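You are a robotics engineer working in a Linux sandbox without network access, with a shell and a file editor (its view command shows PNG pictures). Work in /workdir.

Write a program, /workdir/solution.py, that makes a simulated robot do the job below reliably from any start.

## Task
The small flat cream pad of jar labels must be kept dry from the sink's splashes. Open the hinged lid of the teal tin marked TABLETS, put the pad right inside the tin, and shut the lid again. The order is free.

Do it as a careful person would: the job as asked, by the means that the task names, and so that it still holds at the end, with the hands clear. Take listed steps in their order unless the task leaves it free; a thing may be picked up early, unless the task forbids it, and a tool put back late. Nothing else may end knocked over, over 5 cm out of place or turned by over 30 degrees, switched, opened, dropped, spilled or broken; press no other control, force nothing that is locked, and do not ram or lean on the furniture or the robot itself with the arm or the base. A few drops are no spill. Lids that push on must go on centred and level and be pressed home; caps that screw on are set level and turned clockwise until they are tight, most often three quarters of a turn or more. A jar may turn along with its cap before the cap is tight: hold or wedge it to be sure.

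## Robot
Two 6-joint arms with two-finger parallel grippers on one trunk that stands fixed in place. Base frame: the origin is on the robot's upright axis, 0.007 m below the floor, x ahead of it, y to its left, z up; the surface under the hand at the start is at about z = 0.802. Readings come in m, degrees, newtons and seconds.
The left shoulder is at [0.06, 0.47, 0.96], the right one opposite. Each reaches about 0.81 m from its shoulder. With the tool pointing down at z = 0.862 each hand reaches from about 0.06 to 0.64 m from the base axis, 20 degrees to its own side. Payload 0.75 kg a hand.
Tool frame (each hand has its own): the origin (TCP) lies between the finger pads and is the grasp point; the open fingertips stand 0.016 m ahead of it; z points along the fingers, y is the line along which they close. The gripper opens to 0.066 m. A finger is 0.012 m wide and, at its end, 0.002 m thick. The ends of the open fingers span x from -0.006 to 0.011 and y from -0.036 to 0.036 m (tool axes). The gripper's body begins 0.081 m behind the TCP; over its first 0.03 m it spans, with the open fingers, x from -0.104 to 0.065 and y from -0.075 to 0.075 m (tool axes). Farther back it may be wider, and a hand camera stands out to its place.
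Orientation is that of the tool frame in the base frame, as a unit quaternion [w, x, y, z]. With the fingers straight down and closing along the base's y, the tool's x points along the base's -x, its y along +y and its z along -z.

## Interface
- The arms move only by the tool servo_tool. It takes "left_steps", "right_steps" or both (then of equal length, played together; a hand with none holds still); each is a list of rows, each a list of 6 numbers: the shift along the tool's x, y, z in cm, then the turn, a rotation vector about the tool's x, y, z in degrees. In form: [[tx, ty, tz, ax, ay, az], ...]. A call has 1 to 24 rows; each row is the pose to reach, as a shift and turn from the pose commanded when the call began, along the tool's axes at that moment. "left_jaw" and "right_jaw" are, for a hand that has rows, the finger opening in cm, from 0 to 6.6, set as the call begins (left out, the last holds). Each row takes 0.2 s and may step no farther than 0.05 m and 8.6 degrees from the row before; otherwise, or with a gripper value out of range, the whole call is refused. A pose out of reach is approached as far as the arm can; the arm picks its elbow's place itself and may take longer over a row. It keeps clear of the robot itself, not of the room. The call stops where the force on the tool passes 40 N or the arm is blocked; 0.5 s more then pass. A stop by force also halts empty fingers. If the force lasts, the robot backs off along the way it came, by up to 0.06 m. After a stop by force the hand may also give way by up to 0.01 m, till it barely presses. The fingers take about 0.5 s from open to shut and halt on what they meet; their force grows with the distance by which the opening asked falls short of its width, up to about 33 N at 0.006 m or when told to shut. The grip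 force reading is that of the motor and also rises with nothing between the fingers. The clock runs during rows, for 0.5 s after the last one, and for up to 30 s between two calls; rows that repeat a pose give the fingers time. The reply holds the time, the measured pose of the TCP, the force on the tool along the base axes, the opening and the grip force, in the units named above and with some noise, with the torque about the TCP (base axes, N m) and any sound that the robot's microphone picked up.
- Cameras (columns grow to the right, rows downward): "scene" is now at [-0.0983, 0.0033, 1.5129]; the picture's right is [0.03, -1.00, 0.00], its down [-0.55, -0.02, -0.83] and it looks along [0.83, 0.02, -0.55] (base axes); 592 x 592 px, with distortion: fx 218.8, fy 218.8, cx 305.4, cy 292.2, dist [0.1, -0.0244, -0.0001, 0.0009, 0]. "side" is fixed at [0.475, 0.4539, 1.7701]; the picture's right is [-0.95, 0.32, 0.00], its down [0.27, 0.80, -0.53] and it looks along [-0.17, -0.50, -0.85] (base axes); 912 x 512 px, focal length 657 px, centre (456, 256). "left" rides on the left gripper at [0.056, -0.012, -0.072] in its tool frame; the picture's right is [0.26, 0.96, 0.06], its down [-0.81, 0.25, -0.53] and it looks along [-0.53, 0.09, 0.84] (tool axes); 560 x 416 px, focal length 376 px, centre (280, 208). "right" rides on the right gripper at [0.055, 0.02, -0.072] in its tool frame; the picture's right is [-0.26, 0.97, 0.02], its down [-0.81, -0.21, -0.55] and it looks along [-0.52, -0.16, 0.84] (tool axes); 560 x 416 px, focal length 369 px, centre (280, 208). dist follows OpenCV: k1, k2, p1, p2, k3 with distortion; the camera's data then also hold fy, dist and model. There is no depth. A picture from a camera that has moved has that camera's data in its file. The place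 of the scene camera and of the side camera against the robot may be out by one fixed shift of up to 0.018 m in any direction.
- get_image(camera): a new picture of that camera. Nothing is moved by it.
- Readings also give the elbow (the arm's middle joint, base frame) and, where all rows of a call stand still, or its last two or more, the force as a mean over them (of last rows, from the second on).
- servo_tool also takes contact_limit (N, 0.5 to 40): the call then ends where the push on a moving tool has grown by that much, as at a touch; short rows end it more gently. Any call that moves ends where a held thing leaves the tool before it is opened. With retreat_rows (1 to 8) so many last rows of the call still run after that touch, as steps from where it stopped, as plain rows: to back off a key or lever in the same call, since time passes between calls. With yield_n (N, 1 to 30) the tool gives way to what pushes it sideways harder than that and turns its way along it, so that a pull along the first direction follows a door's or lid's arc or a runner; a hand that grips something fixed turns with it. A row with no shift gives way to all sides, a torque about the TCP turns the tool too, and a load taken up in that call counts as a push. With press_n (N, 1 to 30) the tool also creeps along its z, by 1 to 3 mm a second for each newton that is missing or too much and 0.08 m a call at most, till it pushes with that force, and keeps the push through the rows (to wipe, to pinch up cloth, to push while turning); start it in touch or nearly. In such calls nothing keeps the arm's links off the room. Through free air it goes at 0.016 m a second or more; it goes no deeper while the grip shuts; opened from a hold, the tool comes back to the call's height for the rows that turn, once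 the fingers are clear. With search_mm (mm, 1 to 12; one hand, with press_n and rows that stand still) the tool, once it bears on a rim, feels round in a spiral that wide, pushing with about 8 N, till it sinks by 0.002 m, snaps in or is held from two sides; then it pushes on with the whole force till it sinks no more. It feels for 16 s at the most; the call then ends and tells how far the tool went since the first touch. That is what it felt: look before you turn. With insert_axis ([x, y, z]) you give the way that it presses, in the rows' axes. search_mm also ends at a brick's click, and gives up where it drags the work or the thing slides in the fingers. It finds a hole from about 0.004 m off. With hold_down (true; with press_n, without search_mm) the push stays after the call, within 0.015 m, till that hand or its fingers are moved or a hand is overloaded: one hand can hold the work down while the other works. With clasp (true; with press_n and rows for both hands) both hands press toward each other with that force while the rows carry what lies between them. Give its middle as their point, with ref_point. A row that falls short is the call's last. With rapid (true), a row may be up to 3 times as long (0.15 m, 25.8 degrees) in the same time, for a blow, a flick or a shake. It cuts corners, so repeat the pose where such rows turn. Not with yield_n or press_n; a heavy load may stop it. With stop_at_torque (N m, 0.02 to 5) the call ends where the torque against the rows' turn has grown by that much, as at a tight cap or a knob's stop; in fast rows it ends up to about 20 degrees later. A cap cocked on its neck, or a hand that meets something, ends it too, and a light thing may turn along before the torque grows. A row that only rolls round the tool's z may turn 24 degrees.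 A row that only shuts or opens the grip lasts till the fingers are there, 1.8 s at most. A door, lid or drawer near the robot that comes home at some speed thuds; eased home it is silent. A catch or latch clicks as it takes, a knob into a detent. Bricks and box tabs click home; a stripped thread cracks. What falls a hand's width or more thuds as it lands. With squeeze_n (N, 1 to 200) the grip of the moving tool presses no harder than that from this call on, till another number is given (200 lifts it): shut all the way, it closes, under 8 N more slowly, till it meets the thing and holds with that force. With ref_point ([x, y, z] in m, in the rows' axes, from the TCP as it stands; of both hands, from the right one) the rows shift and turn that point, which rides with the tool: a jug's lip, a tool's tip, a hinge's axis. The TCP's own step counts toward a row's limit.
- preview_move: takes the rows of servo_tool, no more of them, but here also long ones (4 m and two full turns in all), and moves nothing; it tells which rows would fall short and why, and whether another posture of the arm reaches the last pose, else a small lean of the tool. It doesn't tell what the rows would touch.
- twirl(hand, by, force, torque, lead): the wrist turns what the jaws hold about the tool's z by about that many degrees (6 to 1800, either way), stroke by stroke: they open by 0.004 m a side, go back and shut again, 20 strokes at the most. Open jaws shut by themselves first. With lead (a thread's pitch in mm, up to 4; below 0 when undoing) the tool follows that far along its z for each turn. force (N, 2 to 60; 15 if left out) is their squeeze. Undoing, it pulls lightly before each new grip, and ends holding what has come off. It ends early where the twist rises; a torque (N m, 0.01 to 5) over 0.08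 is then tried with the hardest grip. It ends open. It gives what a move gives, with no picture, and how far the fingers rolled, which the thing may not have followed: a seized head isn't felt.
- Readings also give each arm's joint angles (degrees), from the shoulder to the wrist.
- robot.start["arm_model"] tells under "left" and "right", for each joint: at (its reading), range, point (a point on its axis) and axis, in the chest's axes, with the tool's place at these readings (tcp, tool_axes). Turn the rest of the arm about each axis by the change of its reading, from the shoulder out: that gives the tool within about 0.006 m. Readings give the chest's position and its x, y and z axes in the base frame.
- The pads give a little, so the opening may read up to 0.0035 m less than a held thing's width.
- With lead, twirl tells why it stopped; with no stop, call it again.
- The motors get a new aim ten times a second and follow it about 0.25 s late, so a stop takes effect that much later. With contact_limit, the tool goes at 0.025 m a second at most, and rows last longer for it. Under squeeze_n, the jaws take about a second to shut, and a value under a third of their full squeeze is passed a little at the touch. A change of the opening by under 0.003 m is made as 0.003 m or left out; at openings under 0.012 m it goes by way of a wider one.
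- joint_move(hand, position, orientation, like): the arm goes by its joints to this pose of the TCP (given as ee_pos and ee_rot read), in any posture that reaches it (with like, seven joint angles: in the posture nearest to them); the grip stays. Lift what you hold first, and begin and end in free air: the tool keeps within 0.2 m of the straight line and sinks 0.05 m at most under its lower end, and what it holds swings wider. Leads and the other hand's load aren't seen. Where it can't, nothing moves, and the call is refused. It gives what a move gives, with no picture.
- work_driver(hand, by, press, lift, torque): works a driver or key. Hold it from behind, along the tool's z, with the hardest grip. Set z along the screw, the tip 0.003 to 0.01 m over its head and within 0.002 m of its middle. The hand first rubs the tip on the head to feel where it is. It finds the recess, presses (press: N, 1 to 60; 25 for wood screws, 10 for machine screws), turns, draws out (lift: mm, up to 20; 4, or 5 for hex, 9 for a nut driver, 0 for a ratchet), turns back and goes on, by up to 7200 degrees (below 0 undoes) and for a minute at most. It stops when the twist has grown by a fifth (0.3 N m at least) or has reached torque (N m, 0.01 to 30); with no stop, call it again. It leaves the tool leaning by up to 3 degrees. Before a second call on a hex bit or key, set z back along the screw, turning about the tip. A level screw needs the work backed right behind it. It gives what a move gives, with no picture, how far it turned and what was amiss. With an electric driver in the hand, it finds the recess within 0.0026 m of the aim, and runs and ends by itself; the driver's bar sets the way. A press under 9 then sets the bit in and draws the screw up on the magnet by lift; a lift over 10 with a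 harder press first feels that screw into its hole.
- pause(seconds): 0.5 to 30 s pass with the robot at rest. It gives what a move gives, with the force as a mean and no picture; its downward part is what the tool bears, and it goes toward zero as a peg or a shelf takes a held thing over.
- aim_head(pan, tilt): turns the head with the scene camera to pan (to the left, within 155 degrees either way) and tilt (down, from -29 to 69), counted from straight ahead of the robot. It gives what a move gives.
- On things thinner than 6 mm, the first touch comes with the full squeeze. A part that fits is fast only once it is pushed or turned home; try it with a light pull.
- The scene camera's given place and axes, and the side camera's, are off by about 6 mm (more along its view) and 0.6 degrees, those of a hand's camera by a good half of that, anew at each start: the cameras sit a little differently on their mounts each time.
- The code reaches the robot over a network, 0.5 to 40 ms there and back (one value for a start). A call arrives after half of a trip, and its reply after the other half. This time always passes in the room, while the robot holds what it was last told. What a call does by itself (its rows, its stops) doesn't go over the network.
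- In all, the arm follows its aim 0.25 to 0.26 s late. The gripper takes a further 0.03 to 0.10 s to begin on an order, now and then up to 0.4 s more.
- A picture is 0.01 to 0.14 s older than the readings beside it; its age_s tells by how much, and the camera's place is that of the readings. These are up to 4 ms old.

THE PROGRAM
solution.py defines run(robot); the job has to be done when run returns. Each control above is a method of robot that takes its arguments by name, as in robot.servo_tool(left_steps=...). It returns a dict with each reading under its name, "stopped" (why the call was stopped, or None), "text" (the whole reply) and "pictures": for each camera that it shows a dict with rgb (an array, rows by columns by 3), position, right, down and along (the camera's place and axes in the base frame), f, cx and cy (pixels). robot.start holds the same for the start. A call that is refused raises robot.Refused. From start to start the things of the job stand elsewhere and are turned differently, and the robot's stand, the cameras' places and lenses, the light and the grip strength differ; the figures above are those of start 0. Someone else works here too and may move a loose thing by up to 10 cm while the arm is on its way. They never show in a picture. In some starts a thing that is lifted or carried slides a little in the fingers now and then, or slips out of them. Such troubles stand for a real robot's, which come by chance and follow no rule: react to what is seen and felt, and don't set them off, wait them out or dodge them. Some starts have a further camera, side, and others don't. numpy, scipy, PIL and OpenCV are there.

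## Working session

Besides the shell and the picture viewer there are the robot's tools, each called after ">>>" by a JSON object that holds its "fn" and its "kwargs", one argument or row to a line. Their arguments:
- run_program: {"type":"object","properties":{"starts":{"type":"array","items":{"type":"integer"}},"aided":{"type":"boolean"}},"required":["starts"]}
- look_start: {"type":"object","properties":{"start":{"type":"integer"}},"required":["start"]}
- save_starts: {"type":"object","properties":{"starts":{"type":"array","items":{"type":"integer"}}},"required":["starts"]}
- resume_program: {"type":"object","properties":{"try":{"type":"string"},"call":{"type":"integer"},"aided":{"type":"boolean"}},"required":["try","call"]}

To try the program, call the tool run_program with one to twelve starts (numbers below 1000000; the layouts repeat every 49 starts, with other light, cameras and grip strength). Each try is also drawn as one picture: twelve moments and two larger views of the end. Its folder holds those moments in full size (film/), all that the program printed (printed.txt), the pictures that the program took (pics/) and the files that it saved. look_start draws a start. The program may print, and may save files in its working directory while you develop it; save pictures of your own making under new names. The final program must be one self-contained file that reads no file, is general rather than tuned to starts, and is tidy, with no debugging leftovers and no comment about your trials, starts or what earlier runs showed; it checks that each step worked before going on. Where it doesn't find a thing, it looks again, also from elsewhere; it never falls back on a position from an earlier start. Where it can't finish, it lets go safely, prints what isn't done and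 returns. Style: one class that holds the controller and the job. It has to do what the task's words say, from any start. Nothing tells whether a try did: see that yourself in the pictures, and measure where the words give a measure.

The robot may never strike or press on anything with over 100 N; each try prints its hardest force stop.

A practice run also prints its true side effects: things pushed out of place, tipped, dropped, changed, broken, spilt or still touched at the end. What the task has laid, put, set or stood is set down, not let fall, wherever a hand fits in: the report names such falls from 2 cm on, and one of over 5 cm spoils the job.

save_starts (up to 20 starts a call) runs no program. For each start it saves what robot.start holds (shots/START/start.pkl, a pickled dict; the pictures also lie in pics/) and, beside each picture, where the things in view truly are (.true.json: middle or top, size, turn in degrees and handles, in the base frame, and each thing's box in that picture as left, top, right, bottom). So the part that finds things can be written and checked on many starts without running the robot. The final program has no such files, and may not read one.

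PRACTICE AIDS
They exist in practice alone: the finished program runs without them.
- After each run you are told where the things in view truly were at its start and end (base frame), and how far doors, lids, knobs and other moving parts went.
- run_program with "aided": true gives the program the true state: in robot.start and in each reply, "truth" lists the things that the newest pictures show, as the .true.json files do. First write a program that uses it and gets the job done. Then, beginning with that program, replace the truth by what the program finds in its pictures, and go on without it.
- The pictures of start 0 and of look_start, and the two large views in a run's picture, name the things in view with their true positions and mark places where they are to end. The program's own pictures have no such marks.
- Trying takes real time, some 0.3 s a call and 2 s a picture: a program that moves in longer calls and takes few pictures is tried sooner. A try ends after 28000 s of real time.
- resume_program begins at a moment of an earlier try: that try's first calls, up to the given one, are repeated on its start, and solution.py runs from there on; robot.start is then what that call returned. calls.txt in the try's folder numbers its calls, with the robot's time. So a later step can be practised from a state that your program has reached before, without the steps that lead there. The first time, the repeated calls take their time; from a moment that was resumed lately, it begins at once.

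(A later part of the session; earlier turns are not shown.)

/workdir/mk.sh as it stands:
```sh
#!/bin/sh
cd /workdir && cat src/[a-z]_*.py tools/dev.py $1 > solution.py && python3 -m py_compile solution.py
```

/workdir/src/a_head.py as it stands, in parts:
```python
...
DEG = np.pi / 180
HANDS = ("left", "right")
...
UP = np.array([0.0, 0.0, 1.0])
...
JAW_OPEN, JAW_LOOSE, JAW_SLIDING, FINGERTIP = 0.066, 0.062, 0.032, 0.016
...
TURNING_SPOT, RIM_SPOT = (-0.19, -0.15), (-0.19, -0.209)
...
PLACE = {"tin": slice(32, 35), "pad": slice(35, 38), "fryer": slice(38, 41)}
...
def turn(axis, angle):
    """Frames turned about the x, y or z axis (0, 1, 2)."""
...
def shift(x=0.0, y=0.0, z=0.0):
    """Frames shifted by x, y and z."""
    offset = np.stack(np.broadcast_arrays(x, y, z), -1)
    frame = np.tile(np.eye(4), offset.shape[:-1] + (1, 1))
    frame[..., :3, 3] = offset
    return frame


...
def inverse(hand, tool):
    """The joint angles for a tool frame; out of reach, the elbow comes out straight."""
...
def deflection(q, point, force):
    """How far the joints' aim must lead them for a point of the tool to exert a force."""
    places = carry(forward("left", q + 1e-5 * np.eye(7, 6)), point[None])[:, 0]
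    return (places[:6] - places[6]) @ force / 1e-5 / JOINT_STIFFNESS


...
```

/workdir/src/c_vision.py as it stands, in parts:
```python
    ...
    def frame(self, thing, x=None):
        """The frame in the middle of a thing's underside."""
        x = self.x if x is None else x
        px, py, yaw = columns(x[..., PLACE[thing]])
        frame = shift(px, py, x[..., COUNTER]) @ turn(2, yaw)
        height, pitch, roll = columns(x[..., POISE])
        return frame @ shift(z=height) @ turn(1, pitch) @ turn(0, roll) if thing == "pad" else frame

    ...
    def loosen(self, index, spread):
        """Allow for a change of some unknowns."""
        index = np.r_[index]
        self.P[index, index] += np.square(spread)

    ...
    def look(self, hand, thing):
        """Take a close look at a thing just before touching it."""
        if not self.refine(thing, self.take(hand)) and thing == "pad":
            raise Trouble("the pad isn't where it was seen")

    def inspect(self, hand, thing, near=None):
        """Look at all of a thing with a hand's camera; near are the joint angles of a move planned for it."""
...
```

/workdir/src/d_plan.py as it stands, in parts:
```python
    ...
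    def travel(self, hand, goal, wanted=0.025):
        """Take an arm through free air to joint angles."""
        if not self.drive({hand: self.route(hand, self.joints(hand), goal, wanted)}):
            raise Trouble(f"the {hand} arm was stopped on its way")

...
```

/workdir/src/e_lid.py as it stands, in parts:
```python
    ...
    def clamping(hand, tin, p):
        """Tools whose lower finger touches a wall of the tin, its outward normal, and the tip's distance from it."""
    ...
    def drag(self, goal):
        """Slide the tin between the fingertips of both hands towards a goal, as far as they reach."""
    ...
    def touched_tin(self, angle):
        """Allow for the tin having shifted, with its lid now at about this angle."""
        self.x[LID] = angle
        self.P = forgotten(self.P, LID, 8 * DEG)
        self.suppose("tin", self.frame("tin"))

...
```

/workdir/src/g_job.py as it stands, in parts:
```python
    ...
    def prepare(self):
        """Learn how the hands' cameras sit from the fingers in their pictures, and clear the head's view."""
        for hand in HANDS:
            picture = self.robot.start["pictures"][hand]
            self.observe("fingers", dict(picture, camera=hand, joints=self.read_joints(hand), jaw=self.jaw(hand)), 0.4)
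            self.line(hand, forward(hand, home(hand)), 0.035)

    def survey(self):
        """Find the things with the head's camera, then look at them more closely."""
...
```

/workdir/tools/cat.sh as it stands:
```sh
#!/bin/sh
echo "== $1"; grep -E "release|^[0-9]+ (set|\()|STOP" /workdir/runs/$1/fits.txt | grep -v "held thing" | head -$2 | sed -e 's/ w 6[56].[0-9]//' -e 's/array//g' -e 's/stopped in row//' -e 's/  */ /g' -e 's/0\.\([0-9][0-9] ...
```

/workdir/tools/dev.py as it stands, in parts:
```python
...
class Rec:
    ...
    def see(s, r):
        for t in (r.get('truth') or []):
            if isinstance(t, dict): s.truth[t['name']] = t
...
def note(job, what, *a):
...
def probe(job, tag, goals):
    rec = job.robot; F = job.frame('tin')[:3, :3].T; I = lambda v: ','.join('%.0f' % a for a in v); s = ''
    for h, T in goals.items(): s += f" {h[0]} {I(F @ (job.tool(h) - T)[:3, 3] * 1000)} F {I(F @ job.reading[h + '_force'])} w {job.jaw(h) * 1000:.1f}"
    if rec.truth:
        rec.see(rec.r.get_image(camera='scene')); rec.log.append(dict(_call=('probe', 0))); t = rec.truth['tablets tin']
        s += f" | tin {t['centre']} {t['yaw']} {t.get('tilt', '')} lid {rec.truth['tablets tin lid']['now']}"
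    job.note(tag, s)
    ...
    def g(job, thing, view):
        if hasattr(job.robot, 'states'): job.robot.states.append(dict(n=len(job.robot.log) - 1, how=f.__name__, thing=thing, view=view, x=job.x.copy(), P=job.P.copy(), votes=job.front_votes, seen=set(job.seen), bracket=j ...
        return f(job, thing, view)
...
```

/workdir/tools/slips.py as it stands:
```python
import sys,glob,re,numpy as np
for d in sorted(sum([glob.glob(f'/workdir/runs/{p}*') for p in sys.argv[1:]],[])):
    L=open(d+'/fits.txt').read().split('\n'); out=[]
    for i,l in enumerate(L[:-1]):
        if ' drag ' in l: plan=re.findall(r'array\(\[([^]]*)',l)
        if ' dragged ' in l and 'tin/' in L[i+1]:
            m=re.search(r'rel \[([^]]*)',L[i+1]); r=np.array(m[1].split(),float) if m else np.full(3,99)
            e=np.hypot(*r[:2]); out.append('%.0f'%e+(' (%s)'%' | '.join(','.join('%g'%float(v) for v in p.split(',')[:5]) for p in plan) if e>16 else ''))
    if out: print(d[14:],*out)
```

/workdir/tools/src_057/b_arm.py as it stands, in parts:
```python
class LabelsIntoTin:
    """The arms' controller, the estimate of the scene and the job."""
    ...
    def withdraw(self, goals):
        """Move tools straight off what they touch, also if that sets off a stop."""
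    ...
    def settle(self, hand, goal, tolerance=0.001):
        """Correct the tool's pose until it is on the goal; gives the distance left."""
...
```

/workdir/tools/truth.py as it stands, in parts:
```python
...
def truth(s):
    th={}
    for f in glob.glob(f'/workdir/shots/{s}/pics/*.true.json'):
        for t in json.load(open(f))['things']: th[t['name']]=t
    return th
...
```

>>> {"fn": "run_program", "kwargs": {
  "starts": [114,115,116,117,118,119,120,121,122,123,124,125],
  "aided": true
}}

```text
start 114: the program ran to its end; ended at 569 s after 370 calls; force stops 1, the hardest at 40 N; side effects: none; picture: runs/059_start114/film.png
truly, at the start (base frame, m): tablets tin lid middle [0.481, 0.065, 0.963], turned to 0.0 degrees (shut 0.0, open 100.0); pad of jar labels middle [0.484, 0.274, 0.912], turned -179.0 degrees; tablets tin middle [0.482, 0.064, 0.934], turned -144.0 degrees; right fryer dial middle [0.637, 0.134, 1.156], turned to 0.0 degrees (shut 0.0, open 240.0); left fryer dial middle [0.627, 0.309, 1.156], turned to 0.0 degrees (shut 0.0, open 240.0); right fryer drawer middle [0.679, 0.136, 0.986], slid to 0.0 (shut 0.0, open 0.2); left fryer drawer middle [0.669, 0.311, 0.986], slid to 0.0 (shut 0.0, open 0.2)
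truly, at the end (base frame, m): tablets tin lid middle [0.486, 0.064, 0.963], turned to 0.0 degrees (shut 0.0, open 100.0); pad of jar labels middle [0.483, 0.061, 0.931], turned 121.0 degrees; tablets tin middle [0.486, 0.064, 0.934], turned -150.0 degrees; left fryer dial middle [0.627, 0.309, 1.156], turned to 0.0 degrees (shut 0.0, open 240.0)
truly, parts that move: tablets tin lid turns from 0 (shut) to 100 (open) degrees: 0 at the start, 0 to 98.8 on the way, 0 at the end; right fryer dial turns from 0 (shut) to 240 (open) degrees: 0 at the start, 0 to 0 on the way, 0 at the end; left fryer dial turns from 0 (shut) to 240 (open) degrees: 0 at the start, 0 to 0 on the way, 0 at the end; right fryer drawer slides from 0 (shut) to 200 (open) mm: 0 at the start, 0 to 0 on the way, 0 at the end; left fryer drawer slides from 0 (shut) to 200 (open) mm: 0 at the start, 0 to 0 on the way, 0 at the end; dishwasher door turns from 0 (shut) to 88 (open) degrees: -0 at the start, -0 to -0 on the way, -0 at the end
Trouble: the tin isn't where it was seen.
Trouble: the pad isn't where it was seen.

start 115: the program ran to its end; ended at 208 s after 112 calls; force stops 0; side effects: none; picture: runs/059_start115/film.png
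truly, at the start (base frame, m): tablets tin lid middle [0.421, -0.017, 0.968], turned to 14.5 degrees (shut 0.0, open 100.0); pad of jar labels middle [0.421, 0.242, 0.903], turned 123.0 degrees; tablets tin middle [0.419, -0.018, 0.925], turned -79.0 degrees; left fryer dial middle [0.565, 0.203, 1.148], turned to 0.0 degrees (shut 0.0, open 240.0); right fryer dial middle [0.562, 0.028, 1.148], turned to 0.0 degrees (shut 0.0, open 240.0); dishwasher tablet middle [0.388, 0.024, 0.912], turned 15.0 degrees; dishwasher tablet middle [0.435, 0.034, 0.912], turned 10.0 degrees; dishwasher tablet middle [0.395, -0.023, 0.912], turned 15.0 degrees; left fryer drawer middle [0.607, 0.202, 0.977], slid to 0.0 (shut 0.0, open 0.2); dishwasher tablet middle [0.403, -0.068, 0.912], turned 12.0 degrees; dishwasher tablet middle [0.451, -0.062, 0.912], turned 10.0 degrees; right fryer drawer middle [0.604, 0.027, 0.977], slid to 0.0 (shut 0.0, open 0.2); air fryer middle [0.698, 0.113, 1.053], turned -91.0 degrees; tap spout middle [0.716, -0.59, 1.217], turned to 35.0 degrees (shut -40.0, open 40.0); washing-up bowl middle [0.473, -0.728, 0.864], turned -91.0 degrees
truly, at the end (base frame, m): tablets tin lid middle [0.418, -0.018, 0.954], turned to -0.0 degrees (shut 0.0, open 100.0); pad of jar labels middle [0.424, -0.028, 0.922], turned 5.0 degrees; tablets tin middle [0.419, -0.018, 0.925], turned -79.0 degrees; left fryer dial middle [0.565, 0.203, 1.148], turned to 0.0 degrees (shut 0.0, open 240.0)
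truly, parts that move: tablets tin lid turns from 0 (shut) to 100 (open) degrees: 14.5 at the start, -0 to 92.4 on the way, -0 at the end; left fryer dial turns from 0 (shut) to 240 (open) degrees: 0 at the start, 0 to 0 on the way, 0 at the end; right fryer dial turns from 0 (shut) to 240 (open) degrees: 0 at the start, 0 to 0 on the way, 0 at the end; left fryer drawer slides from 0 (shut) to 200 (open) mm: 0 at the start, 0 to 0 on the way, 0 at the end; right fryer drawer slides from 0 (shut) to 200 (open) mm: 0 at the start, 0 to 0 on the way, 0 at the end; tap spout turns from -40 (shut) to 40 (open) degrees: 35 at the start, 35 to 35 on the way, 35 at the end; hot tap turns from 0 (shut) to 80 (open) degrees: 0 at the start, 0 to 0 on the way, 0 at the end
Trouble: the pad isn't where it was seen.
Trouble: the pad isn't between the fingers.

start 116: the program ran to its end; ended at 133 s after 76 calls; force stops 0; side effects: none; picture: runs/059_start116/film.png
truly, at the start (base frame, m): tablets tin lid middle [0.345, 0.005, 0.983], turned to 13.9 degrees (shut 0.0, open 100.0); pad of jar labels middle [0.354, 0.302, 0.918], turned 91.0 degrees; tablets tin middle [0.347, 0.005, 0.94], turned 93.0 degrees; left fryer dial middle [0.529, 0.271, 1.163], turned to 0.0 degrees (shut 0.0, open 240.0); right fryer dial middle [0.546, 0.097, 1.163], turned to 0.0 degrees (shut 0.0, open 240.0); dishwasher tablet middle [0.321, 0.053, 0.927], turned -178.0 degrees; dishwasher tablet middle [0.37, 0.052, 0.927], turned -176.0 degrees; dishwasher tablet middle [0.371, 0.006, 0.927], turned -173.0 degrees; left fryer drawer middle [0.571, 0.275, 0.992], slid to 0.0 (shut 0.0, open 0.2); right fryer drawer middle [0.588, 0.101, 0.992], slid to 0.0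 (shut 0.0, open 0.2); dishwasher tablet middle [0.372, -0.04, 0.927], turned -172.0 degrees; air fryer middle [0.672, 0.197, 1.068], turned -85.0 degrees; washing-up bowl middle [0.543, -0.665, 0.879], turned -85.0 degrees
truly, at the end (base frame, m): tablets tin lid middle [0.348, 0.005, 0.969], turned to -0.0 degrees (shut 0.0, open 100.0); pad of jar labels middle [0.345, 0.02, 0.937], turned 57.0 degrees; tablets tin middle [0.347, 0.005, 0.94], turned 93.0 degrees; left fryer dial middle [0.529, 0.271, 1.163], turned to 0.0 degrees (shut 0.0, open 240.0); left fryer drawer middle [0.571, 0.275, 0.992], slid to 0.0 (shut 0.0, open 0.2)
truly, parts that move: tablets tin lid turns from 0 (shut) to 100 (open) degrees: 13.9 at the start, -0 to 97.8 on the way, -0 at the end; left fryer dial turns from 0 (shut) to 240 (open) degrees: 0 at the start, 0 to 0 on the way, 0 at the end; right fryer dial turns from 0 (shut) to 240 (open) degrees: 0 at the start, 0 to 0 on the way, 0 at the end; left fryer drawer slides from 0 (shut) to 200 (open) mm: 0 at the start, 0 to 0 on the way, 0 at the end; right fryer drawer slides from 0 (shut) to 200 (open) mm: 0 at the start, 0 to 0 on the way, 0 at the end

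start 117: the program ran to its end; ended at 160 s after 79 calls; force stops 0; side effects: none; picture: runs/059_start117/film.png
truly, at the start (base frame, m): tablets tin lid middle [0.492, 0.019, 0.968], turned to 11.5 degrees (shut 0.0, open 100.0); pad of jar labels middle [0.4, 0.183, 0.906], turned -90.0 degrees; tablets tin middle [0.491, 0.019, 0.928], turned -109.0 degrees; left fryer dial middle [0.502, 0.281, 1.15], turned to 0.0 degrees (shut 0.0, open 240.0); right fryer dial middle [0.611, 0.144, 1.15], turned to 0.0 degrees (shut 0.0, open 240.0); dishwasher tablet middle [0.485, 0.071, 0.914], turned -14.0 degrees; dishwasher tablet middle [0.468, 0.027, 0.914], turned -15.0 degrees; dishwasher tablet middle [0.452, -0.016, 0.914], turned -18.0 degrees; left fryer drawer middle [0.535, 0.307, 0.98], slid to 0.0 (shut 0.0, open 0.2); right fryer drawer middle [0.644, 0.17, 0.98], slid to 0.0 (shut 0.0, open 0.2)
truly, at the end (base frame, m): tablets tin lid middle [0.491, 0.02, 0.957], turned to -0.0 degrees (shut 0.0, open 100.0); pad of jar labels middle [0.497, 0.027, 0.925], turned 161.0 degrees; tablets tin middle [0.491, 0.019, 0.928], turned -109.0 degrees; left fryer dial middle [0.502, 0.281, 1.15], turned to 0.0 degrees (shut 0.0, open 240.0); left fryer drawer middle [0.535, 0.307, 0.98], slid to 0.0 (shut 0.0, open 0.2); air fryer middle [0.663, 0.296, 1.055], turned -52.0 degrees
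truly, parts that move: tablets tin lid turns from 0 (shut) to 100 (open) degrees: 11.5 at the start, -0 to 99.3 on the way, -0 at the end; left fryer dial turns from 0 (shut) to 240 (open) degrees: 0 at the start, 0 to 0 on the way, 0 at the end; right fryer dial turns from 0 (shut) to 240 (open) degrees: 0 at the start, 0 to 0 on the way, 0 at the end; left fryer drawer slides from 0 (shut) to 200 (open) mm: 0 at the start, 0 to 0 on the way, 0 at the end; right fryer drawer slides from 0 (shut) to 200 (open) mm: 0 at the start, 0 to 0 on the way, 0 at the end; dishwasher door turns from 0 (shut) to 88 (open) degrees: -0 at the start, -0 to -0 on the way, -0 at the end

start 118: the program ran to its end; ended at 520 s after 356 calls; force stops 0; side effects: none; picture: runs/059_start118/film.png
truly, at the start (base frame, m): tablets tin lid middle [0.465, -0.045, 0.971], turned to -0.0 degrees (shut 0.0, open 100.0); pad of jar labels middle [0.551, 0.076, 0.92], turned -39.0 degrees; tablets tin middle [0.466, -0.044, 0.942], turned -23.0 degrees; right fryer dial middle [0.646, -0.028, 1.165], turned to 0.0 degrees (shut 0.0, open 240.0); left fryer dial middle [0.664, 0.146, 1.165], turned to 0.0 degrees (shut 0.0, open 240.0)
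truly, at the end (base frame, m): tablets tin lid middle [0.462, -0.038, 0.971], turned to -0.0 degrees (shut 0.0, open 100.0); pad of jar labels middle [0.434, -0.033, 0.939], turned 75.0 degrees; tablets tin middle [0.462, -0.038, 0.942], turned -17.0 degrees
truly, parts that move: tablets tin lid turns from 0 (shut) to 100 (open) degrees: -0 at the start, -0 to 99.2 on the way, -0 at the end; right fryer dial turns from 0 (shut) to 240 (open) degrees: 0 at the start, 0 to 0 on the way, 0 at the end; left fryer dial turns from 0 (shut) to 240 (open) degrees: 0 at the start, 0 to 0 on the way, 0 at the end; right fryer drawer slides from 0 (shut) to 200 (open) mm: 0 at the start, 0 to 0 on the way, 0 at the end; left fryer drawer slides from 0 (shut) to 200 (open) mm: 0 at the start, 0 to 0 on the way, 0 at the end; dishwasher door turns from 0 (shut) to 88 (open) degrees: -0 at the start, -0 to -0 on the way, -0 at the end

start 119: the program ran to its end; ended at 178 s after 98 calls; force stops 0; side effects: none; picture: runs/059_start119/film.png
truly, at the start (base frame, m): tablets tin lid middle [0.386, -0.005, 0.984], turned to 12.8 degrees (shut 0.0, open 100.0); pad of jar labels middle [0.459, 0.118, 0.92], turned 107.0 degrees; tablets tin middle [0.385, -0.004, 0.942], turned -137.0 degrees; dishwasher tablet middle [0.368, 0.013, 0.929], turned -43.0 degrees; dishwasher tablet middle [0.334, -0.017, 0.929], turned -45.0 degrees; dishwasher tablet middle [0.403, 0.044, 0.929], turned -42.0 degrees; left fryer dial middle [0.582, 0.188, 1.165], turned to 0.0 degrees (shut 0.0, open 240.0); right fryer dial middle [0.578, 0.013, 1.165], turned to 0.0 degrees (shut 0.0, open 240.0); dishwasher tablet middle [0.365, -0.055, 0.929], turned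 -47.0 degrees; left fryer drawer middle [0.624, 0.187, 0.994], slid to 0.0 (shut 0.0, open 0.2); right fryer drawer middle [0.62, 0.012, 0.994], slid to 0.0 (shut 0.0, open 0.2)
truly, at the end (base frame, m): tablets tin lid middle [0.39, -0.01, 0.971], turned to -0.0 degrees (shut 0.0, open 100.0); pad of jar labels middle [0.398, -0.019, 0.939], turned 59.0 degrees; tablets tin middle [0.391, -0.011, 0.942], turned -138.0 degrees; left fryer dial middle [0.582, 0.188, 1.165], turned to 0.0 degrees (shut 0.0, open 240.0)
truly, parts that move: tablets tin lid turns from 0 (shut) to 100 (open) degrees: 12.8 at the start, -0 to 95.1 on the way, -0 at the end; left fryer dial turns from 0 (shut) to 240 (open) degrees: 0 at the start, 0 to 0 on the way, 0 at the end; right fryer dial turns from 0 (shut) to 240 (open) degrees: 0 at the start, 0 to 0 on the way, 0 at the end; left fryer drawer slides from 0 (shut) to 200 (open) mm: 0 at the start, 0 to 0 on the way, 0 at the end; right fryer drawer slides from 0 (shut) to 200 (open) mm: 0 at the start, 0 to 0 on the way, 0 at the end; dishwasher door turns from 0 (shut) to 88 (open) degrees: -0 at the start, -0 to -0 on the way, -0 at the end
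Trouble: the pad isn't between the fingers.

start 120: the program ran to its end; ended at 2010 s after 1292 calls; force stops 0; side effects: none; picture: runs/059_start120/film.png
truly, at the start (base frame, m): tablets tin lid middle [0.43, 0.065, 0.97], turned to -0.0 degrees (shut 0.0, open 100.0); pad of jar labels middle [0.422, 0.223, 0.919], turned -79.0 degrees; tablets tin middle [0.43, 0.066, 0.941], turned 8.0 degrees; right fryer dial middle [0.569, 0.168, 1.163], turned to 0.0 degrees (shut 0.0, open 240.0); left fryer dial middle [0.553, 0.342, 1.163], turned to 0.0 degrees (shut 0.0, open 240.0); right fryer drawer middle [0.611, 0.172, 0.993], slid to 0.0 (shut 0.0, open 0.2); washing-up bowl middle [0.575, -0.585, 0.88], turned -85.0 degrees
truly, at the end (base frame, m): tablets tin lid middle [0.429, 0.063, 0.97], turned to -0.0 degrees (shut 0.0, open 100.0); pad of jar labels middle [0.432, 0.062, 0.938], turned 92.0 degrees; tablets tin middle [0.429, 0.064, 0.941], turned 3.0 degrees; left fryer dial middle [0.553, 0.342, 1.163], turned to 0.0 degrees (shut 0.0, open 240.0); left fryer drawer middle [0.595, 0.346, 0.993], slid to 0.0 (shut 0.0, open 0.2); right fryer dial middle [0.569, 0.168, 1.163], turned to 0.0 degrees (shut 0.0, open 240.0)
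truly, parts that move: tablets tin lid turns from 0 (shut) to 100 (open) degrees: -0 at the start, -0 to 98.2 on the way, -0 at the end; right fryer dial turns from 0 (shut) to 240 (open) degrees: 0 at the start, 0 to 0 on the way, 0 at the end; left fryer dial turns from 0 (shut) to 240 (open) degrees: 0 at the start, 0 to 0 on the way, 0 at the end; right fryer drawer slides from 0 (shut) to 200 (open) mm: 0 at the start, 0 to 0 on the way, 0 at the end; left fryer drawer slides from 0 (shut) to 200 (open) mm: 0 at the start, 0 to 0 on the way, 0 at the end; dishwasher door turns from 0 (shut) to 88 (open) degrees: -0 at the start, -0 to -0 on the way, -0 at the end
Trouble: the tin can't be moved.
Trouble: the tin can't be moved.
Trouble: the tin can't be moved.
Trouble: the tin can't be moved.
Trouble: the tin can't be moved.
Trouble: the tin can't be moved.
Trouble: the tin can't be moved.
Trouble: the tin can't be moved.
Trouble: the pad isn't where it was seen.

start 121: the program ran to its end; ended at 224 s after 106 calls; force stops 0; side effects: none; picture: runs/059_start121/film.png
truly, at the start (base frame, m): tablets tin lid middle [0.389, -0.004, 0.971], turned to 10.5 degrees (shut 0.0, open 100.0); pad of jar labels middle [0.385, 0.211, 0.91], turned -15.0 degrees; tablets tin middle [0.389, -0.003, 0.932], turned -177.0 degrees; dishwasher tablet middle [0.342, 0.02, 0.918], turned -86.0 degrees; dishwasher tablet middle [0.388, 0.021, 0.918], turned -83.0 degrees; right fryer dial middle [0.586, 0.044, 1.154], turned to 0.0 degrees (shut 0.0, open 240.0); left fryer dial middle [0.585, 0.219, 1.154], turned to 0.0 degrees (shut 0.0, open 240.0); right fryer drawer middle [0.628, 0.044, 0.984], slid to 0.0 (shut 0.0, open 0.2); left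 fryer drawer middle [0.628, 0.219, 0.984], slid to 0.0 (shut 0.0, open 0.2)
truly, at the end (base frame, m): tablets tin lid middle [0.389, -0.002, 0.96], turned to -0.0 degrees (shut 0.0, open 100.0); pad of jar labels middle [0.381, -0.006, 0.929], turned -88.0 degrees; tablets tin middle [0.389, -0.003, 0.932], turned -177.0 degrees; left fryer dial middle [0.585, 0.219, 1.154], turned to 0.0 degrees (shut 0.0, open 240.0)
truly, parts that move: tablets tin lid turns from 0 (shut) to 100 (open) degrees: 10.5 at the start, -0 to 97.4 on the way, -0 at the end; right fryer dial turns from 0 (shut) to 240 (open) degrees: 0 at the start, 0 to 0 on the way, 0 at the end; left fryer dial turns from 0 (shut) to 240 (open) degrees: 0 at the start, 0 to 0 on the way, 0 at the end; right fryer drawer slides from 0 (shut) to 200 (open) mm: 0 at the start, 0 to 0 on the way, 0 at the end; left fryer drawer slides from 0 (shut) to 200 (open) mm: 0 at the start, 0 to 0 on the way, 0 at the end; dishwasher door turns from 0 (shut) to 88 (open) degrees: -0 at the start, -0 to -0 on the way, -0 at the end
Trouble: the pad isn't between the fingers.

start 122: the program ran to its end; ended at 377 s after 248 calls; force stops 0; side effects: none; picture: runs/059_start122/film.png
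truly, at the start (base frame, m): tablets tin lid middle [0.429, 0.061, 0.957], turned to -0.0 degrees (shut 0.0, open 100.0); pad of jar labels middle [0.323, 0.265, 0.907], turned 10.0 degrees; tablets tin middle [0.43, 0.061, 0.929], turned -117.0 degrees; left fryer dial middle [0.569, 0.322, 1.151], turned to 0.0 degrees (shut 0.0, open 240.0); right fryer dial middle [0.579, 0.148, 1.151], turned to 0.0 degrees (shut 0.0, open 240.0); left fryer drawer middle [0.611, 0.325, 0.98], slid to 0.0 (shut 0.0, open 0.2); right fryer drawer middle [0.621, 0.15, 0.98], slid to 0.0 (shut 0.0, open 0.2); washing-up bowl middle [0.549, -0.613, 0.868], turned -87.0 degrees
truly, at the end (base frame, m): tablets tin lid middle [0.417, 0.06, 0.957], turned to -0.0 degrees (shut 0.0, open 100.0); pad of jar labels middle [0.419, 0.059, 0.926], turned -29.0 degrees; tablets tin middle [0.418, 0.059, 0.929], turned -118.0 degrees; left fryer dial middle [0.569, 0.322, 1.151], turned to 0.0 degrees (shut 0.0, open 240.0); left fryer drawer middle [0.611, 0.325, 0.98], slid to 0.0 (shut 0.0, open 0.2); right fryer dial middle [0.579, 0.148, 1.151], turned to 0.0 degrees (shut 0.0, open 240.0)
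truly, parts that move: tablets tin lid turns from 0 (shut) to 100 (open) degrees: -0 at the start, -0 to 99.6 on the way, -0 at the end; left fryer dial turns from 0 (shut) to 240 (open) degrees: 0 at the start, 0 to 0 on the way, 0 at the end; right fryer dial turns from 0 (shut) to 240 (open) degrees: 0 at the start, 0 to 0 on the way, 0 at the end; left fryer drawer slides from 0 (shut) to 200 (open) mm: 0 at the start, 0 to 0 on the way, 0 at the end; right fryer drawer slides from 0 (shut) to 200 (open) mm: 0 at the start, 0 to 0 on the way, 0 at the end; dishwasher door turns from 0 (shut) to 88 (open) degrees: -0 at the start, -0 to -0 on the way, -0 at the end

start 123: the program ran to its end; ended at 399 s after 253 calls; force stops 1, the hardest at 40 N; side effects: none; picture: runs/059_start123/film.png
truly, at the start (base frame, m): tablets tin lid middle [0.396, 0.044, 0.958], turned to -0.0 degrees (shut 0.0, open 100.0); pad of jar labels middle [0.394, 0.271, 0.907], turned 159.0 degrees; tablets tin middle [0.396, 0.044, 0.929], turned -47.0 degrees; left fryer dial middle [0.583, 0.284, 1.152], turned to 0.0 degrees (shut 0.0, open 240.0); right fryer dial middle [0.593, 0.109, 1.152], turned to 0.0 degrees (shut 0.0, open 240.0); left fryer drawer middle [0.625, 0.286, 0.981], slid to 0.0 (shut 0.0, open 0.2); right fryer drawer middle [0.635, 0.112, 0.981], slid to 0.0 (shut 0.0, open 0.2)
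truly, at the end (base frame, m): tablets tin lid middle [0.395, 0.033, 0.958], turned to -0.0 degrees (shut 0.0, open 100.0); pad of jar labels middle [0.397, 0.035, 0.926], turned -145.0 degrees; tablets tin middle [0.396, 0.033, 0.929], turned -55.0 degrees; left fryer dial middle [0.583, 0.284, 1.152], turned to 0.0 degrees (shut 0.0, open 240.0); left fryer drawer middle [0.625, 0.286, 0.981], slid to 0.0 (shut 0.0, open 0.2)
truly, parts that move: tablets tin lid turns from 0 (shut) to 100 (open) degrees: -0 at the start, -0 to 98.2 on the way, -0 at the end; left fryer dial turns from 0 (shut) to 240 (open) degrees: 0 at the start, 0 to 0 on the way, 0 at the end; right fryer dial turns from 0 (shut) to 240 (open) degrees: 0 at the start, 0 to 0 on the way, 0 at the end; left fryer drawer slides from 0 (shut) to 200 (open) mm: 0 at the start, 0 to 0 on the way, 0 at the end; right fryer drawer slides from 0 (shut) to 200 (open) mm: 0 at the start, 0 to 0 on the way, 0 at the end; dishwasher door turns from 0 (shut) to 88 (open) degrees: -0 at the start, -0 to -0 on the way, -0 at the end

start 124: the program ran to its end; ended at 413 s after 251 calls; force stops 0; side effects: none; picture: runs/059_start124/film.png
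truly, at the start (base frame, m): tablets tin lid middle [0.383, 0.06, 0.958], turned to 0.0 degrees (shut 0.0, open 100.0); pad of jar labels middle [0.354, 0.299, 0.907], turned -131.0 degrees; tablets tin middle [0.384, 0.06, 0.929], turned -115.0 degrees; left fryer dial middle [0.556, 0.242, 1.151], turned to 0.0 degrees (shut 0.0, open 240.0); right fryer dial middle [0.556, 0.067, 1.151], turned to 0.0 degrees (shut 0.0, open 240.0); left fryer drawer middle [0.598, 0.242, 0.981], slid to 0.0 (shut 0.0, open 0.2); right fryer drawer middle [0.598, 0.067, 0.981], slid to 0.0 (shut 0.0, open 0.2); air fryer middle [0.691, 0.155, 1.056], turned -90.0 degrees; washing-up bowl middle [0.482, -0.691, 0.868], turned -90.0 degrees; tap spout middle [0.723, -0.548, 1.22], turned to 35.0 degrees (shut -40.0, open 40.0)
truly, at the end (base frame, m): tablets tin lid middle [0.384, 0.062, 0.958], turned to 0.0 degrees (shut 0.0, open 100.0); pad of jar labels middle [0.387, 0.063, 0.926], turned 157.0 degrees; tablets tin middle [0.385, 0.061, 0.929], turned -113.0 degrees; left fryer dial middle [0.556, 0.242, 1.151], turned to 0.0 degrees (shut 0.0, open 240.0); left fryer drawer middle [0.598, 0.242, 0.981], slid to 0.0 (shut 0.0, open 0.2)
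truly, parts that move: tablets tin lid turns from 0 (shut) to 100 (open) degrees: 0 at the start, 0 to 94.7 on the way, 0 at the end; left fryer dial turns from 0 (shut) to 240 (open) degrees: 0 at the start, 0 to 0 on the way, 0 at the end; right fryer dial turns from 0 (shut) to 240 (open) degrees: 0 at the start, 0 to 0 on the way, 0 at the end; left fryer drawer slides from 0 (shut) to 200 (open) mm: 0 at the start, 0 to 0 on the way, 0 at the end; right fryer drawer slides from 0 (shut) to 200 (open) mm: 0 at the start, 0 to 0 on the way, 0 at the end; tap spout turns from -40 (shut) to 40 (open) degrees: 35 at the start, 35 to 35 on the way, 35 at the end; dishwasher door turns from 0 (shut) to 88 (open) degrees: -0 at the start, -0 to -0 on the way, -0 at the end

start 125: the program ran to its end; ended at 467 s after 273 calls; force stops 0; side effects: none; picture: runs/059_start125/film.png
truly, at the start (base frame, m): tablets tin lid middle [0.529, -0.09, 0.972], turned to -0.0 degrees (shut 0.0, open 100.0); pad of jar labels middle [0.497, 0.12, 0.921], turned 154.0 degrees; tablets tin middle [0.528, -0.09, 0.943], turned 71.0 degrees; right fryer dial middle [0.65, -0.011, 1.166], turned to 0.0 degrees (shut 0.0, open 240.0)
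truly, at the end (base frame, m): tablets tin lid middle [0.518, -0.091, 0.972], turned to -0.0 degrees (shut 0.0, open 100.0); pad of jar labels middle [0.517, -0.081, 0.94], turned 46.0 degrees; tablets tin middle [0.517, -0.091, 0.943], turned 77.0 degrees
truly, parts that move: tablets tin lid turns from 0 (shut) to 100 (open) degrees: -0 at the start, -0 to 97.9 on the way, -0 at the end; right fryer dial turns from 0 (shut) to 240 (open) degrees: 0 at the start, 0 to 0 on the way, 0 at the end; right fryer drawer slides from 0 (shut) to 200 (open) mm: 0 at the start, 0 to 0 on the way, 0 at the end; left fryer dial turns from 0 (shut) to 240 (open) degrees: 0 at the start, 0 to 0 on the way, 0 at the end; left fryer drawer slides from 0 (shut) to 200 (open) mm: 0 at the start, 0 to 0 on the way, 0 at the end; dishwasher door turns from 0 (shut) to 88 (open) degrees: -0 at the start, -0 to -0 on the way, -0 at the end; hot tap turns from 0 (shut) to 80 (open) degrees: 0 at the start, 0 to 0 on the way, 0 at the end
Trouble: no hand can release the catch.
```

```bash
cd /workdir; python3 tools/slips.py 059 | sed -E 's/ \([^)]*\)//g'; awk '$1<=260' runs/059_start120/fits.txt | grep -E "fryer/|tin/scene|drag |TROUBLE|release" | sed -E 's/ z0.*//; s/[{(].*//' | tr '\n' ';'; echo; grep -E "dragged" runs/059_start120/fits.txt | awk 'NR%3==0' | sed -e 's/ .*| tin/ /' | head -8 | tr '\n' ';'; echo; grep fryer/ runs/059_start120/fits.txt | sed -E 's/ z0.*//' | tail -4
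```

```text
059_start114 24 48 29 2 30 14 18 15
059_start118 10 40 21 11 46 34 54 18
059_start120 8 20 49 37 61 50 61 62 57 50 59 62 61 63 27 56 27 60 30 55 53 52 56 51 61 25 34 4 57 37 26 54 50 58 38 61 51 33 58 58 60 55 19 11 32 5
059_start122 26 6 19 9
059_start123 4 11 7 11
059_start124 32 5 31 7
059_start125 30 15 6 17 8 28
4 fryer/scene [0.51, 0.51] at 0.571 0.242 5;4 tin/scene [0.93, 0.93, 1.0] at 0.440 0.056 277;8 release the catch right [-141, -4] ;51 drag -1 1.0 ;78 tin/scene [0.87] at 0.393 0.028 -87;78 release the catch right [-141, -3] ;122 tin/scene [0.98] at 0.394 0.027 -85;122 drag -1 1.0 ;149 tin/scene [0.98] at 0.433 0.061 -91;149 drag -1 0.71 ;171 drag -1 0.71 ;193 drag -1 0.71 ;216 drag -1 0.73 ;239 drag -1 0.73 ;
71  [0.397, 0.032, 0.941] 4.0 0 lid -0.0;141  [0.43, 0.065, 0.941] 0.0 0 lid 11.6;166  [0.431, 0.062, 0.941] 2.0 0 lid 11.1;188  [0.437, 0.064, 0.941] 0.0 0 lid 10.0;211  [0.434, 0.058, 0.941] 4.0 0 lid 8.4;234  [0.433, 0.053, 0.941] 5.0 0 lid 8.2;256  [0.435, 0.051, 0.941] 2.0 0 lid 8.0;288  [0.434, 0.047, 0.941] 4.0 0 lid 7.7;
1112 fryer/scene [0.53, 0.53, 0.53] at 0.562 0.248 4
1112 fryer/scene [0.54, 0.54] at 0.560 0.242 5
1187 fryer/scene [0.55, 0.55, 0.55] at 0.562 0.249 4
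1187 fryer/scene [0.57, 0.59] at 0.561 0.243 5
```

```bash
cd /workdir && grep -B4 "TROUBLE the tin" runs/059_start114/fits.txt | cut -c1-130; grep -B2 -A1 "STOP.*force" runs/059_start1{14,23}/fits.txt | cut -d/ -f3- | cut -c9-160
```

```text
67 STOP stopped in row 17 (right hand): the force on the tool passed its limit [5.7, -6.3, 0.3] [7.5, 4.6, 1.5]
68 dragged  l -3,-23,2 F -8,-1,0 w 66.1 r 38,23,-7 F -0,-9,2 w 66.1 | tin [0.489, 0.08, 0.934] -145.0 0 lid 0.0
71 tin/left [0.11, 0.1, 0.16] at 0.446 0.055 152 z0 0.908 lid 0.7 rel [22.  9. -2.] S1
71 tin/left [0.15, 0.2] at 0.432 -0.009 164 z0 0.908 lid -3.1 rel [ -2. -72.  -1.] S0
71 TROUBLE the tin isn't where it was seen
-64 dragged  l 1,-4,3 F 18,-0,4 w 66.1 r -2,2,1 F -13,9,3 w 66.1 | tin [0.475, 0.073, 0.934] -150.0 0 lid 0.0
-66 dragged  l 1,-5,-0 F 25,5,0 w 66.1 r -2,2,0 F -14,21,-0 w 66.1 | tin [0.475, 0.073, 0.934] -150.0 0 lid 0.0
:67 STOP stopped in row 17 (right hand): the force on the tool passed its limit [5.7, -6.3, 0.3] [7.5, 4.6, 1.5]
-68 dragged  l -3,-23,2 F -8,-1,0 w 66.1 r 38,23,-7 F -0,-9,2 w 66.1 | tin [0.489, 0.08, 0.934] -145.0 0 lid 0.0

-30 ('hold', 1)  l 21,-14,-39 F -9,3,23 w 12.2 | tin [0.376, 0.023, 0.929] -43.0 0 lid -0.0
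-31 tin/right [0.43, 0.45, 0.43] at 0.366 0.032 -134 z0 0.900 lid 0.2 rel [-10.  -4.   0.] S9
:34 STOP stopped in row 1 (right hand): the force on the tool passed its limit  [3.0, -0.6, 2.7] [-3.1, 0.0, 0.5]
-36 ('lift', 0.012)  r 2,3,12 F 8,-1,-10 w 65.9 l -4,0,-39 F -4,3,2 w 11.2 | tin [0.382, 0.025, 0.935] -39.0 5 lid 0.0
```

```bash
cd /workdir && grep -E "^(149|16[0-9]|171) " runs/059_start120/fits.txt | cut -c1-170; cat > /tmp/e.py <<'E'
_drive=LabelsIntoTin.drive
def drive(self,goals,step=.035,free=True,**k):
    if len(goals)==2 and not free and len(goals['left'])>2:
        for i in range(len(goals['left'])):
            _drive(self,{h:g[i:i+1] for h,g in goals.items()},step,free,**k)
            self.probe('step',{h:self.frame('tin') for h in HANDS})
            if i in (0,4,9): self.robot.get_image(camera='left'); self.robot.get_image(camera='right')
        return True
    return _drive(self,goals,step,free,**k)
LabelsIntoTin.drive=drive
def work(self):
    self.prepare(); self.survey(); self.drag(shift(*TURNING_SPOT)@turn(2,50*DEG))
LabelsIntoTin.work=work
E
./mk.sh /tmp/e.py
```

```text
149 tin/scene [0.98] at 0.433 0.061 -91 z0 0.915 lid 10.7 S0
149 arrange [-60, -47, -3] 160 False
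149 drag -1 0.71 {'left': array([ 2.  ,  0.35, -1.6 ,  1.1 ,  1.  ,  0.  ]), 'right': array([ 2.  ,  0.35, -1.6 ,  1.1 ,  1.  ,  0.  ])}
162 dragged  l -0,-3,3 F -6,4,6 w 65.9 r 1,-4,3 F 19,-12,0 w 65.9 | tin [0.43, 0.065, 0.941] 0.0 0 lid 11.4
164 dragged  l -0,-2,0 F -21,-13,0 w 65.9 r 1,-2,0 F 25,-9,1 w 65.9 | tin [0.43, 0.065, 0.941] 0.0 0 lid 11.4
166 dragged  l 12,-19,-1 F -4,-16,-1 w 65.5 r 7,19,1 F 18,-11,0 w 65.9 | tin [0.431, 0.062, 0.941] 2.0 0 lid 11.1
169 tin/left [0.04, 0.12, 0.1] at 0.427 0.061 -144 z0 0.916 lid 11.3 rel [ 20. -45.  -3.] S10
169 tin/left [0.27, 0.71] at 0.433 0.059 -89 z0 0.916 lid 9.5 rel [-65.  68.   0.] S0
171 tin/left [0.81, 0.81, 0.82] at 0.432 0.059 -89 z0 0.916 lid 9.4 rel [ 0.  1. -1.] S0
171 drag -1 0.71 {'left': array([ 2.  ,  0.35, -1.6 ,  1.1 ,  1.  ,  0.  ]), 'right': array([ 2.  ,  0.35, -1.6 ,  1.1 ,  1.  ,  0.  ])}
```

>>> {"fn": "run_program", "kwargs": {
  "starts": [120],
  "aided": true
}}

```text
start 120: the program ran to its end; ended at 55 s after 57 calls; force stops 1, the hardest at 40 N; side effects: tablet tin was pushed out of place; picture: runs/060_start120/film.png
truly, at the start (base frame, m): tablets tin lid middle [0.43, 0.065, 0.97], turned to -0.0 degrees (shut 0.0, open 100.0); pad of jar labels middle [0.422, 0.223, 0.919], turned -79.0 degrees; tablets tin middle [0.43, 0.066, 0.941], turned 8.0 degrees; right fryer dial middle [0.569, 0.168, 1.163], turned to 0.0 degrees (shut 0.0, open 240.0); left fryer dial middle [0.553, 0.342, 1.163], turned to 0.0 degrees (shut 0.0, open 240.0); right fryer drawer middle [0.611, 0.172, 0.993], slid to 0.0 (shut 0.0, open 0.2); washing-up bowl middle [0.575, -0.585, 0.88], turned -85.0 degrees
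truly, at the end (base frame, m): tablets tin lid middle [0.476, 0.087, 0.97], turned to -0.0 degrees (shut 0.0, open 100.0); pad of jar labels middle [0.422, 0.223, 0.919], turned -79.0 degrees; tablets tin middle [0.476, 0.088, 0.941], turned 5.0 degrees; right fryer dial middle [0.569, 0.168, 1.163], turned to 0.0 degrees (shut 0.0, open 240.0); right fryer drawer middle [0.611, 0.172, 0.993], slid to -0.0 (shut 0.0, open 0.2); left fryer dial middle [0.553, 0.342, 1.163], turned to 0.0 degrees (shut 0.0, open 240.0); left fryer drawer middle [0.595, 0.346, 0.993], slid to 0.0 (shut 0.0, open 0.2); air fryer middle [0.696, 0.267, 1.068], turned -85.0 degrees
truly, parts that move: tablets tin lid turns from 0 (shut) to 100 (open) degrees: -0 at the start, -0 to -0 on the way, -0 at the end; right fryer dial turns from 0 (shut) to 240 (open) degrees: 0 at the start, 0 to 0 on the way, 0 at the end; left fryer dial turns from 0 (shut) to 240 (open) degrees: 0 at the start, 0 to 0 on the way, 0 at the end; right fryer drawer slides from 0 (shut) to 200 (open) mm: 0 at the start, 0 to 0 on the way, -0 at the end; left fryer drawer slides from 0 (shut) to 200 (open) mm: 0 at the start, 0 to 0 on the way, 0 at the end
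```

```bash
cd /workdir && ./mk.sh; grep -E "drag|step" runs/060_start120/fits.txt | sed -e 's/ w 6[56].[0-9]//g' | cut -c1-170; ls runs/060_start120/pics | tr '\n' ' ' | sed 's/[0-9]*_[a-z]*.json//g'
```

```text
8 drag -1 0.59 {'left': array([ 2.  ,  0.27, -1.6 ,  1.1 ,  1.  ,  0.  ]), 'right': array([ 2.  ,  0.27, -1.6 ,  1.1 ,  1.  ,  0.  ])}
21 dragged  l -2,0,3 F -10,0,-8 r -1,-5,2 F 19,-16,-0 | tin [0.43, 0.065, 0.941] 4.0 0 lid -0.0
23 dragged  l -1,2,1 F -23,-11,-1 r -1,-3,-0 F 6,13,1 | tin [0.43, 0.065, 0.941] 4.0 0 lid -0.0
25 step  l -56,-42,77 F -22,-12,-1 r 54,-40,74 F 25,-17,-2 | tin [0.43, 0.064, 0.941] 3.0 0 lid -0.0
29 step  l -57,-56,78 F -4,17,-3 r 52,-57,78 F 1,18,-3 | tin [0.431, 0.063, 0.941] 2.0 0 lid -0.0
31 step  l -58,-72,78 F -5,17,-3 r 51,-75,78 F 1,17,-3 | tin [0.431, 0.063, 0.941] 2.0 0 lid -0.0
33 step  l -64,-86,82 F 11,12,-3 r 29,-91,78 F 13,-12,1 | tin [0.429, 0.07, 0.941] -2.0 0 lid -0.0
35 step  l -74,-87,81 F 11,12,-3 r 18,-90,78 F 12,-12,1 | tin [0.429, 0.07, 0.941] -2.0 0 lid -0.0
39 step  l -67,-93,82 F 8,14,-3 r 21,-84,77 F 10,-16,0 | tin [0.433, 0.07, 0.941] 0.0 0 lid -0.0
41 step  l -60,-97,82 F -3,1,-3 r 25,-74,78 F 9,-16,1 | tin [0.44, 0.073, 0.941] 3.0 0 lid -0.0
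43 step  l -50,-101,82 F -11,-8,-1 r 25,-64,78 F 11,-18,1 | tin [0.446, 0.079, 0.941] 7.0 0 lid -0.0
45 step  l -40,-102,82 F -10,-7,0 r 23,-52,78 F 13,-19,1 | tin [0.456, 0.083, 0.941] 8.0 0 lid -0.0
47 step  l -30,-100,82 F -12,-9,-1 r 19,-41,77 F 13,-20,0 | tin [0.469, 0.086, 0.941] 6.0 0 lid -0.0
51 step  l -20,-98,79 F 7,5,-1 r 16,-34,77 F 1,2,2 | tin [0.476, 0.088, 0.941] 4.0 0 lid -0.0
52 dragged  l -5,18,3 F 7,5,-1 r -18,-34,0 F 1,2,2 | tin [0.476, 0.088, 0.941] 4.0 0 lid -0.0
 000_left.png  000_right.png  000_scene.png  000_side.png  005_scene.png  007_left.png  010_left.png  014_left.png  018_right.png  020_left.png  023_right.png  026_scene.png  028_scene.png  030_scene.png  031_left.png  032_right.png  034_scene.png  036_scene.png  038_scene.png  040_scene.png  041_left.png  042_right.png  044_scene.png  046_scene.png  048_scene.png  050_scene.png  052_scene.png  053_left.png  054_right.png  056_scene.png  057_scene.png  060_left.png  063_left.png 
```

```bash
cd /workdir && python3 - <<'E'
import cv2,numpy as np,glob
d='runs/060_start120/'
g=lambda f:(255*(cv2.imread(d+f)/255.)**.6).astype('u1')
sc=[cv2.resize(g(f'pics/{n}_scene.png')[240:360,225:387],(560,416),interpolation=cv2.INTER_CUBIC) for n in ('030','036')]
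cv2.imwrite('v/a.png',np.vstack([np.hstack([g('pics/031_left.png'),g('pics/032_right.png')]),np.hstack(sc)]))
E
```

```text
(no output)
```

View /workdir/v/a.png

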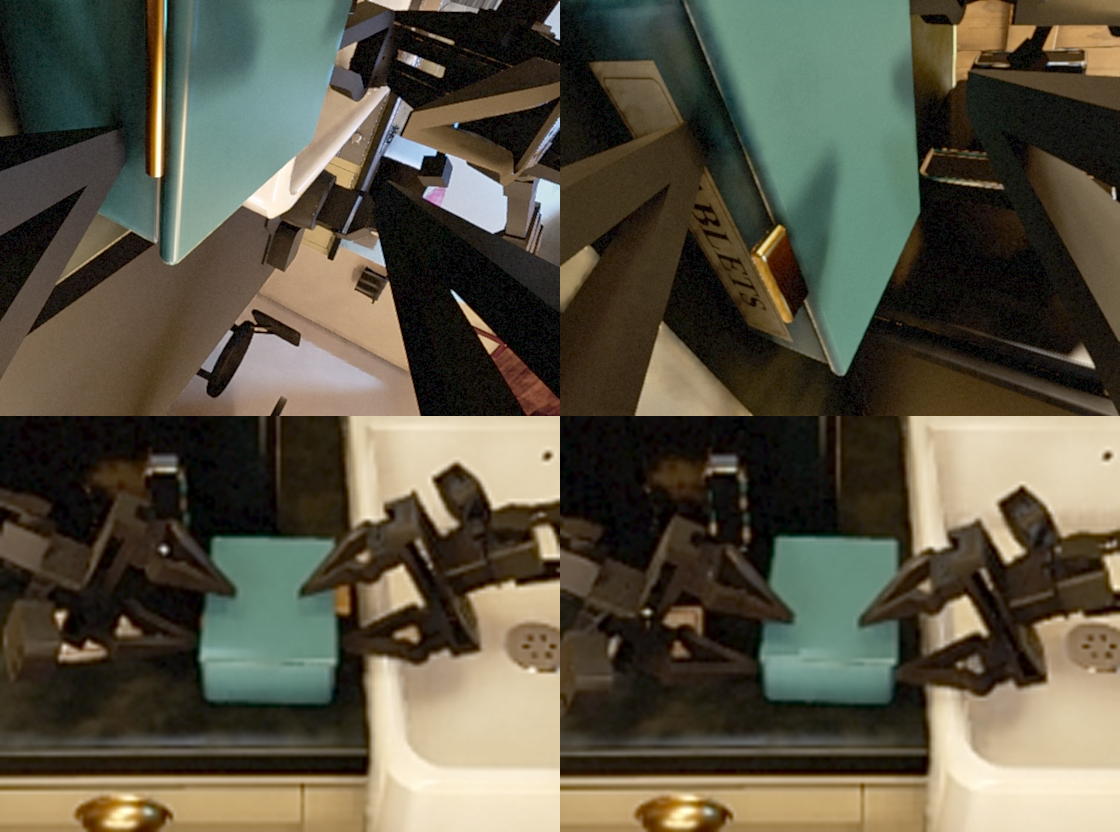

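```bash
cd /workdir && cat > /tmp/e.py <<'E'
def work(self):
    self.prepare(); self.survey()
    def tx():
        self.robot.see(self.robot.r.get_image(camera='scene')); t=self.robot.truth['tablets tin']; return np.array(t['centre'])*1000
    for tilt in (1.1,.75,1.3):
        plans={h:np.array([2,.27,-1.6,tilt,1,0]) for h in HANDS}
        so=lambda h,b:self.clamping(h,self.frame('tin'),plans[h])[0]@shift(z=-b)
        for h in HANDS:
            self.inspect(h,'tin'); self.travel(h,inverse(h,so(h,.04)))
        for h in HANDS:
            self.look(h,'tin'); self.settle(h,so(h,.006),.002)
        T=self.frame('tin'); out=[]
        def go(d,N,up):
            g={}
            for h in HANDS:
                tool,n,_=self.clamping(h,T@shift(0,d,up),plans[h]); q=inverse(h,tool); g[h]=[q+deflection(q,FINGERTIP*UP,-N*n)]
            return self.drive(g,.008,free=False)
        for N,up in ((6,0),(12,0),(12,.005),(12,-.005),(18,0)):
            go(0,N,up); a=tx(); k=go(-.018,N,up); b=tx(); f1=[self.reading[h+'_force'] for h in HANDS]; k&=go(0,N,up); c=tx(); f2=[self.reading[h+'_force'] for h in HANDS]
            self.note('exp',tilt,N,up,k,(b-a).round()[[0,2]],(c-b).round()[[0,2]],(np.add(f1,f2)/2).round().ravel(),(np.subtract(f1,f2)/2).round().ravel())
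        self.withdraw({h:self.tool(h)@shift(z=-.04) for h in HANDS}); self.touched_tin(0); self.loosen(PLACE['tin'],[.015,.015,0])
LabelsIntoTin.work=work
E
./mk.sh /tmp/e.py
```

```text
(no output)
```

>>> {"fn": "run_program", "kwargs": {
  "starts": [120],
  "aided": true
}}

```text
start 120: the program ran to its end; ended at 142 s after 139 calls; force stops 1, the hardest at 40 N; side effects: none; picture: runs/061_start120/film.png
truly, at the start (base frame, m): tablets tin lid middle [0.43, 0.065, 0.97], turned to -0.0 degrees (shut 0.0, open 100.0); pad of jar labels middle [0.422, 0.223, 0.919], turned -79.0 degrees; tablets tin middle [0.43, 0.066, 0.941], turned 8.0 degrees; right fryer dial middle [0.569, 0.168, 1.163], turned to 0.0 degrees (shut 0.0, open 240.0); left fryer dial middle [0.553, 0.342, 1.163], turned to 0.0 degrees (shut 0.0, open 240.0); right fryer drawer middle [0.611, 0.172, 0.993], slid to 0.0 (shut 0.0, open 0.2); washing-up bowl middle [0.575, -0.585, 0.88], turned -85.0 degrees
truly, at the end (base frame, m): tablets tin lid middle [0.429, 0.06, 0.97], turned to -0.0 degrees (shut 0.0, open 100.0); pad of jar labels middle [0.422, 0.223, 0.919], turned -79.0 degrees; tablets tin middle [0.429, 0.061, 0.941], turned 1.0 degrees; right fryer drawer middle [0.611, 0.172, 0.993], slid to 0.0 (shut 0.0, open 0.2); right fryer dial middle [0.569, 0.168, 1.163], turned to 0.0 degrees (shut 0.0, open 240.0); left fryer drawer middle [0.595, 0.346, 0.993], slid to 0.0 (shut 0.0, open 0.2); left fryer dial middle [0.553, 0.342, 1.163], turned to 0.0 degrees (shut 0.0, open 240.0); air fryer middle [0.696, 0.267, 1.068], turned -85.0 degrees
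truly, parts that move: tablets tin lid turns from 0 (shut) to 100 (open) degrees: -0 at the start, -0 to -0 on the way, -0 at the end; right fryer dial turns from 0 (shut) to 240 (open) degrees: 0 at the start, 0 to 0 on the way, 0 at the end; left fryer dial turns from 0 (shut) to 240 (open) degrees: 0 at the start, 0 to 0 on the way, 0 at the end; right fryer drawer slides from 0 (shut) to 200 (open) mm: 0 at the start, 0 to 0 on the way, 0 at the end; left fryer drawer slides from 0 (shut) to 200 (open) mm: 0 at the start, 0 to 0 on the way, 0 at the end
```

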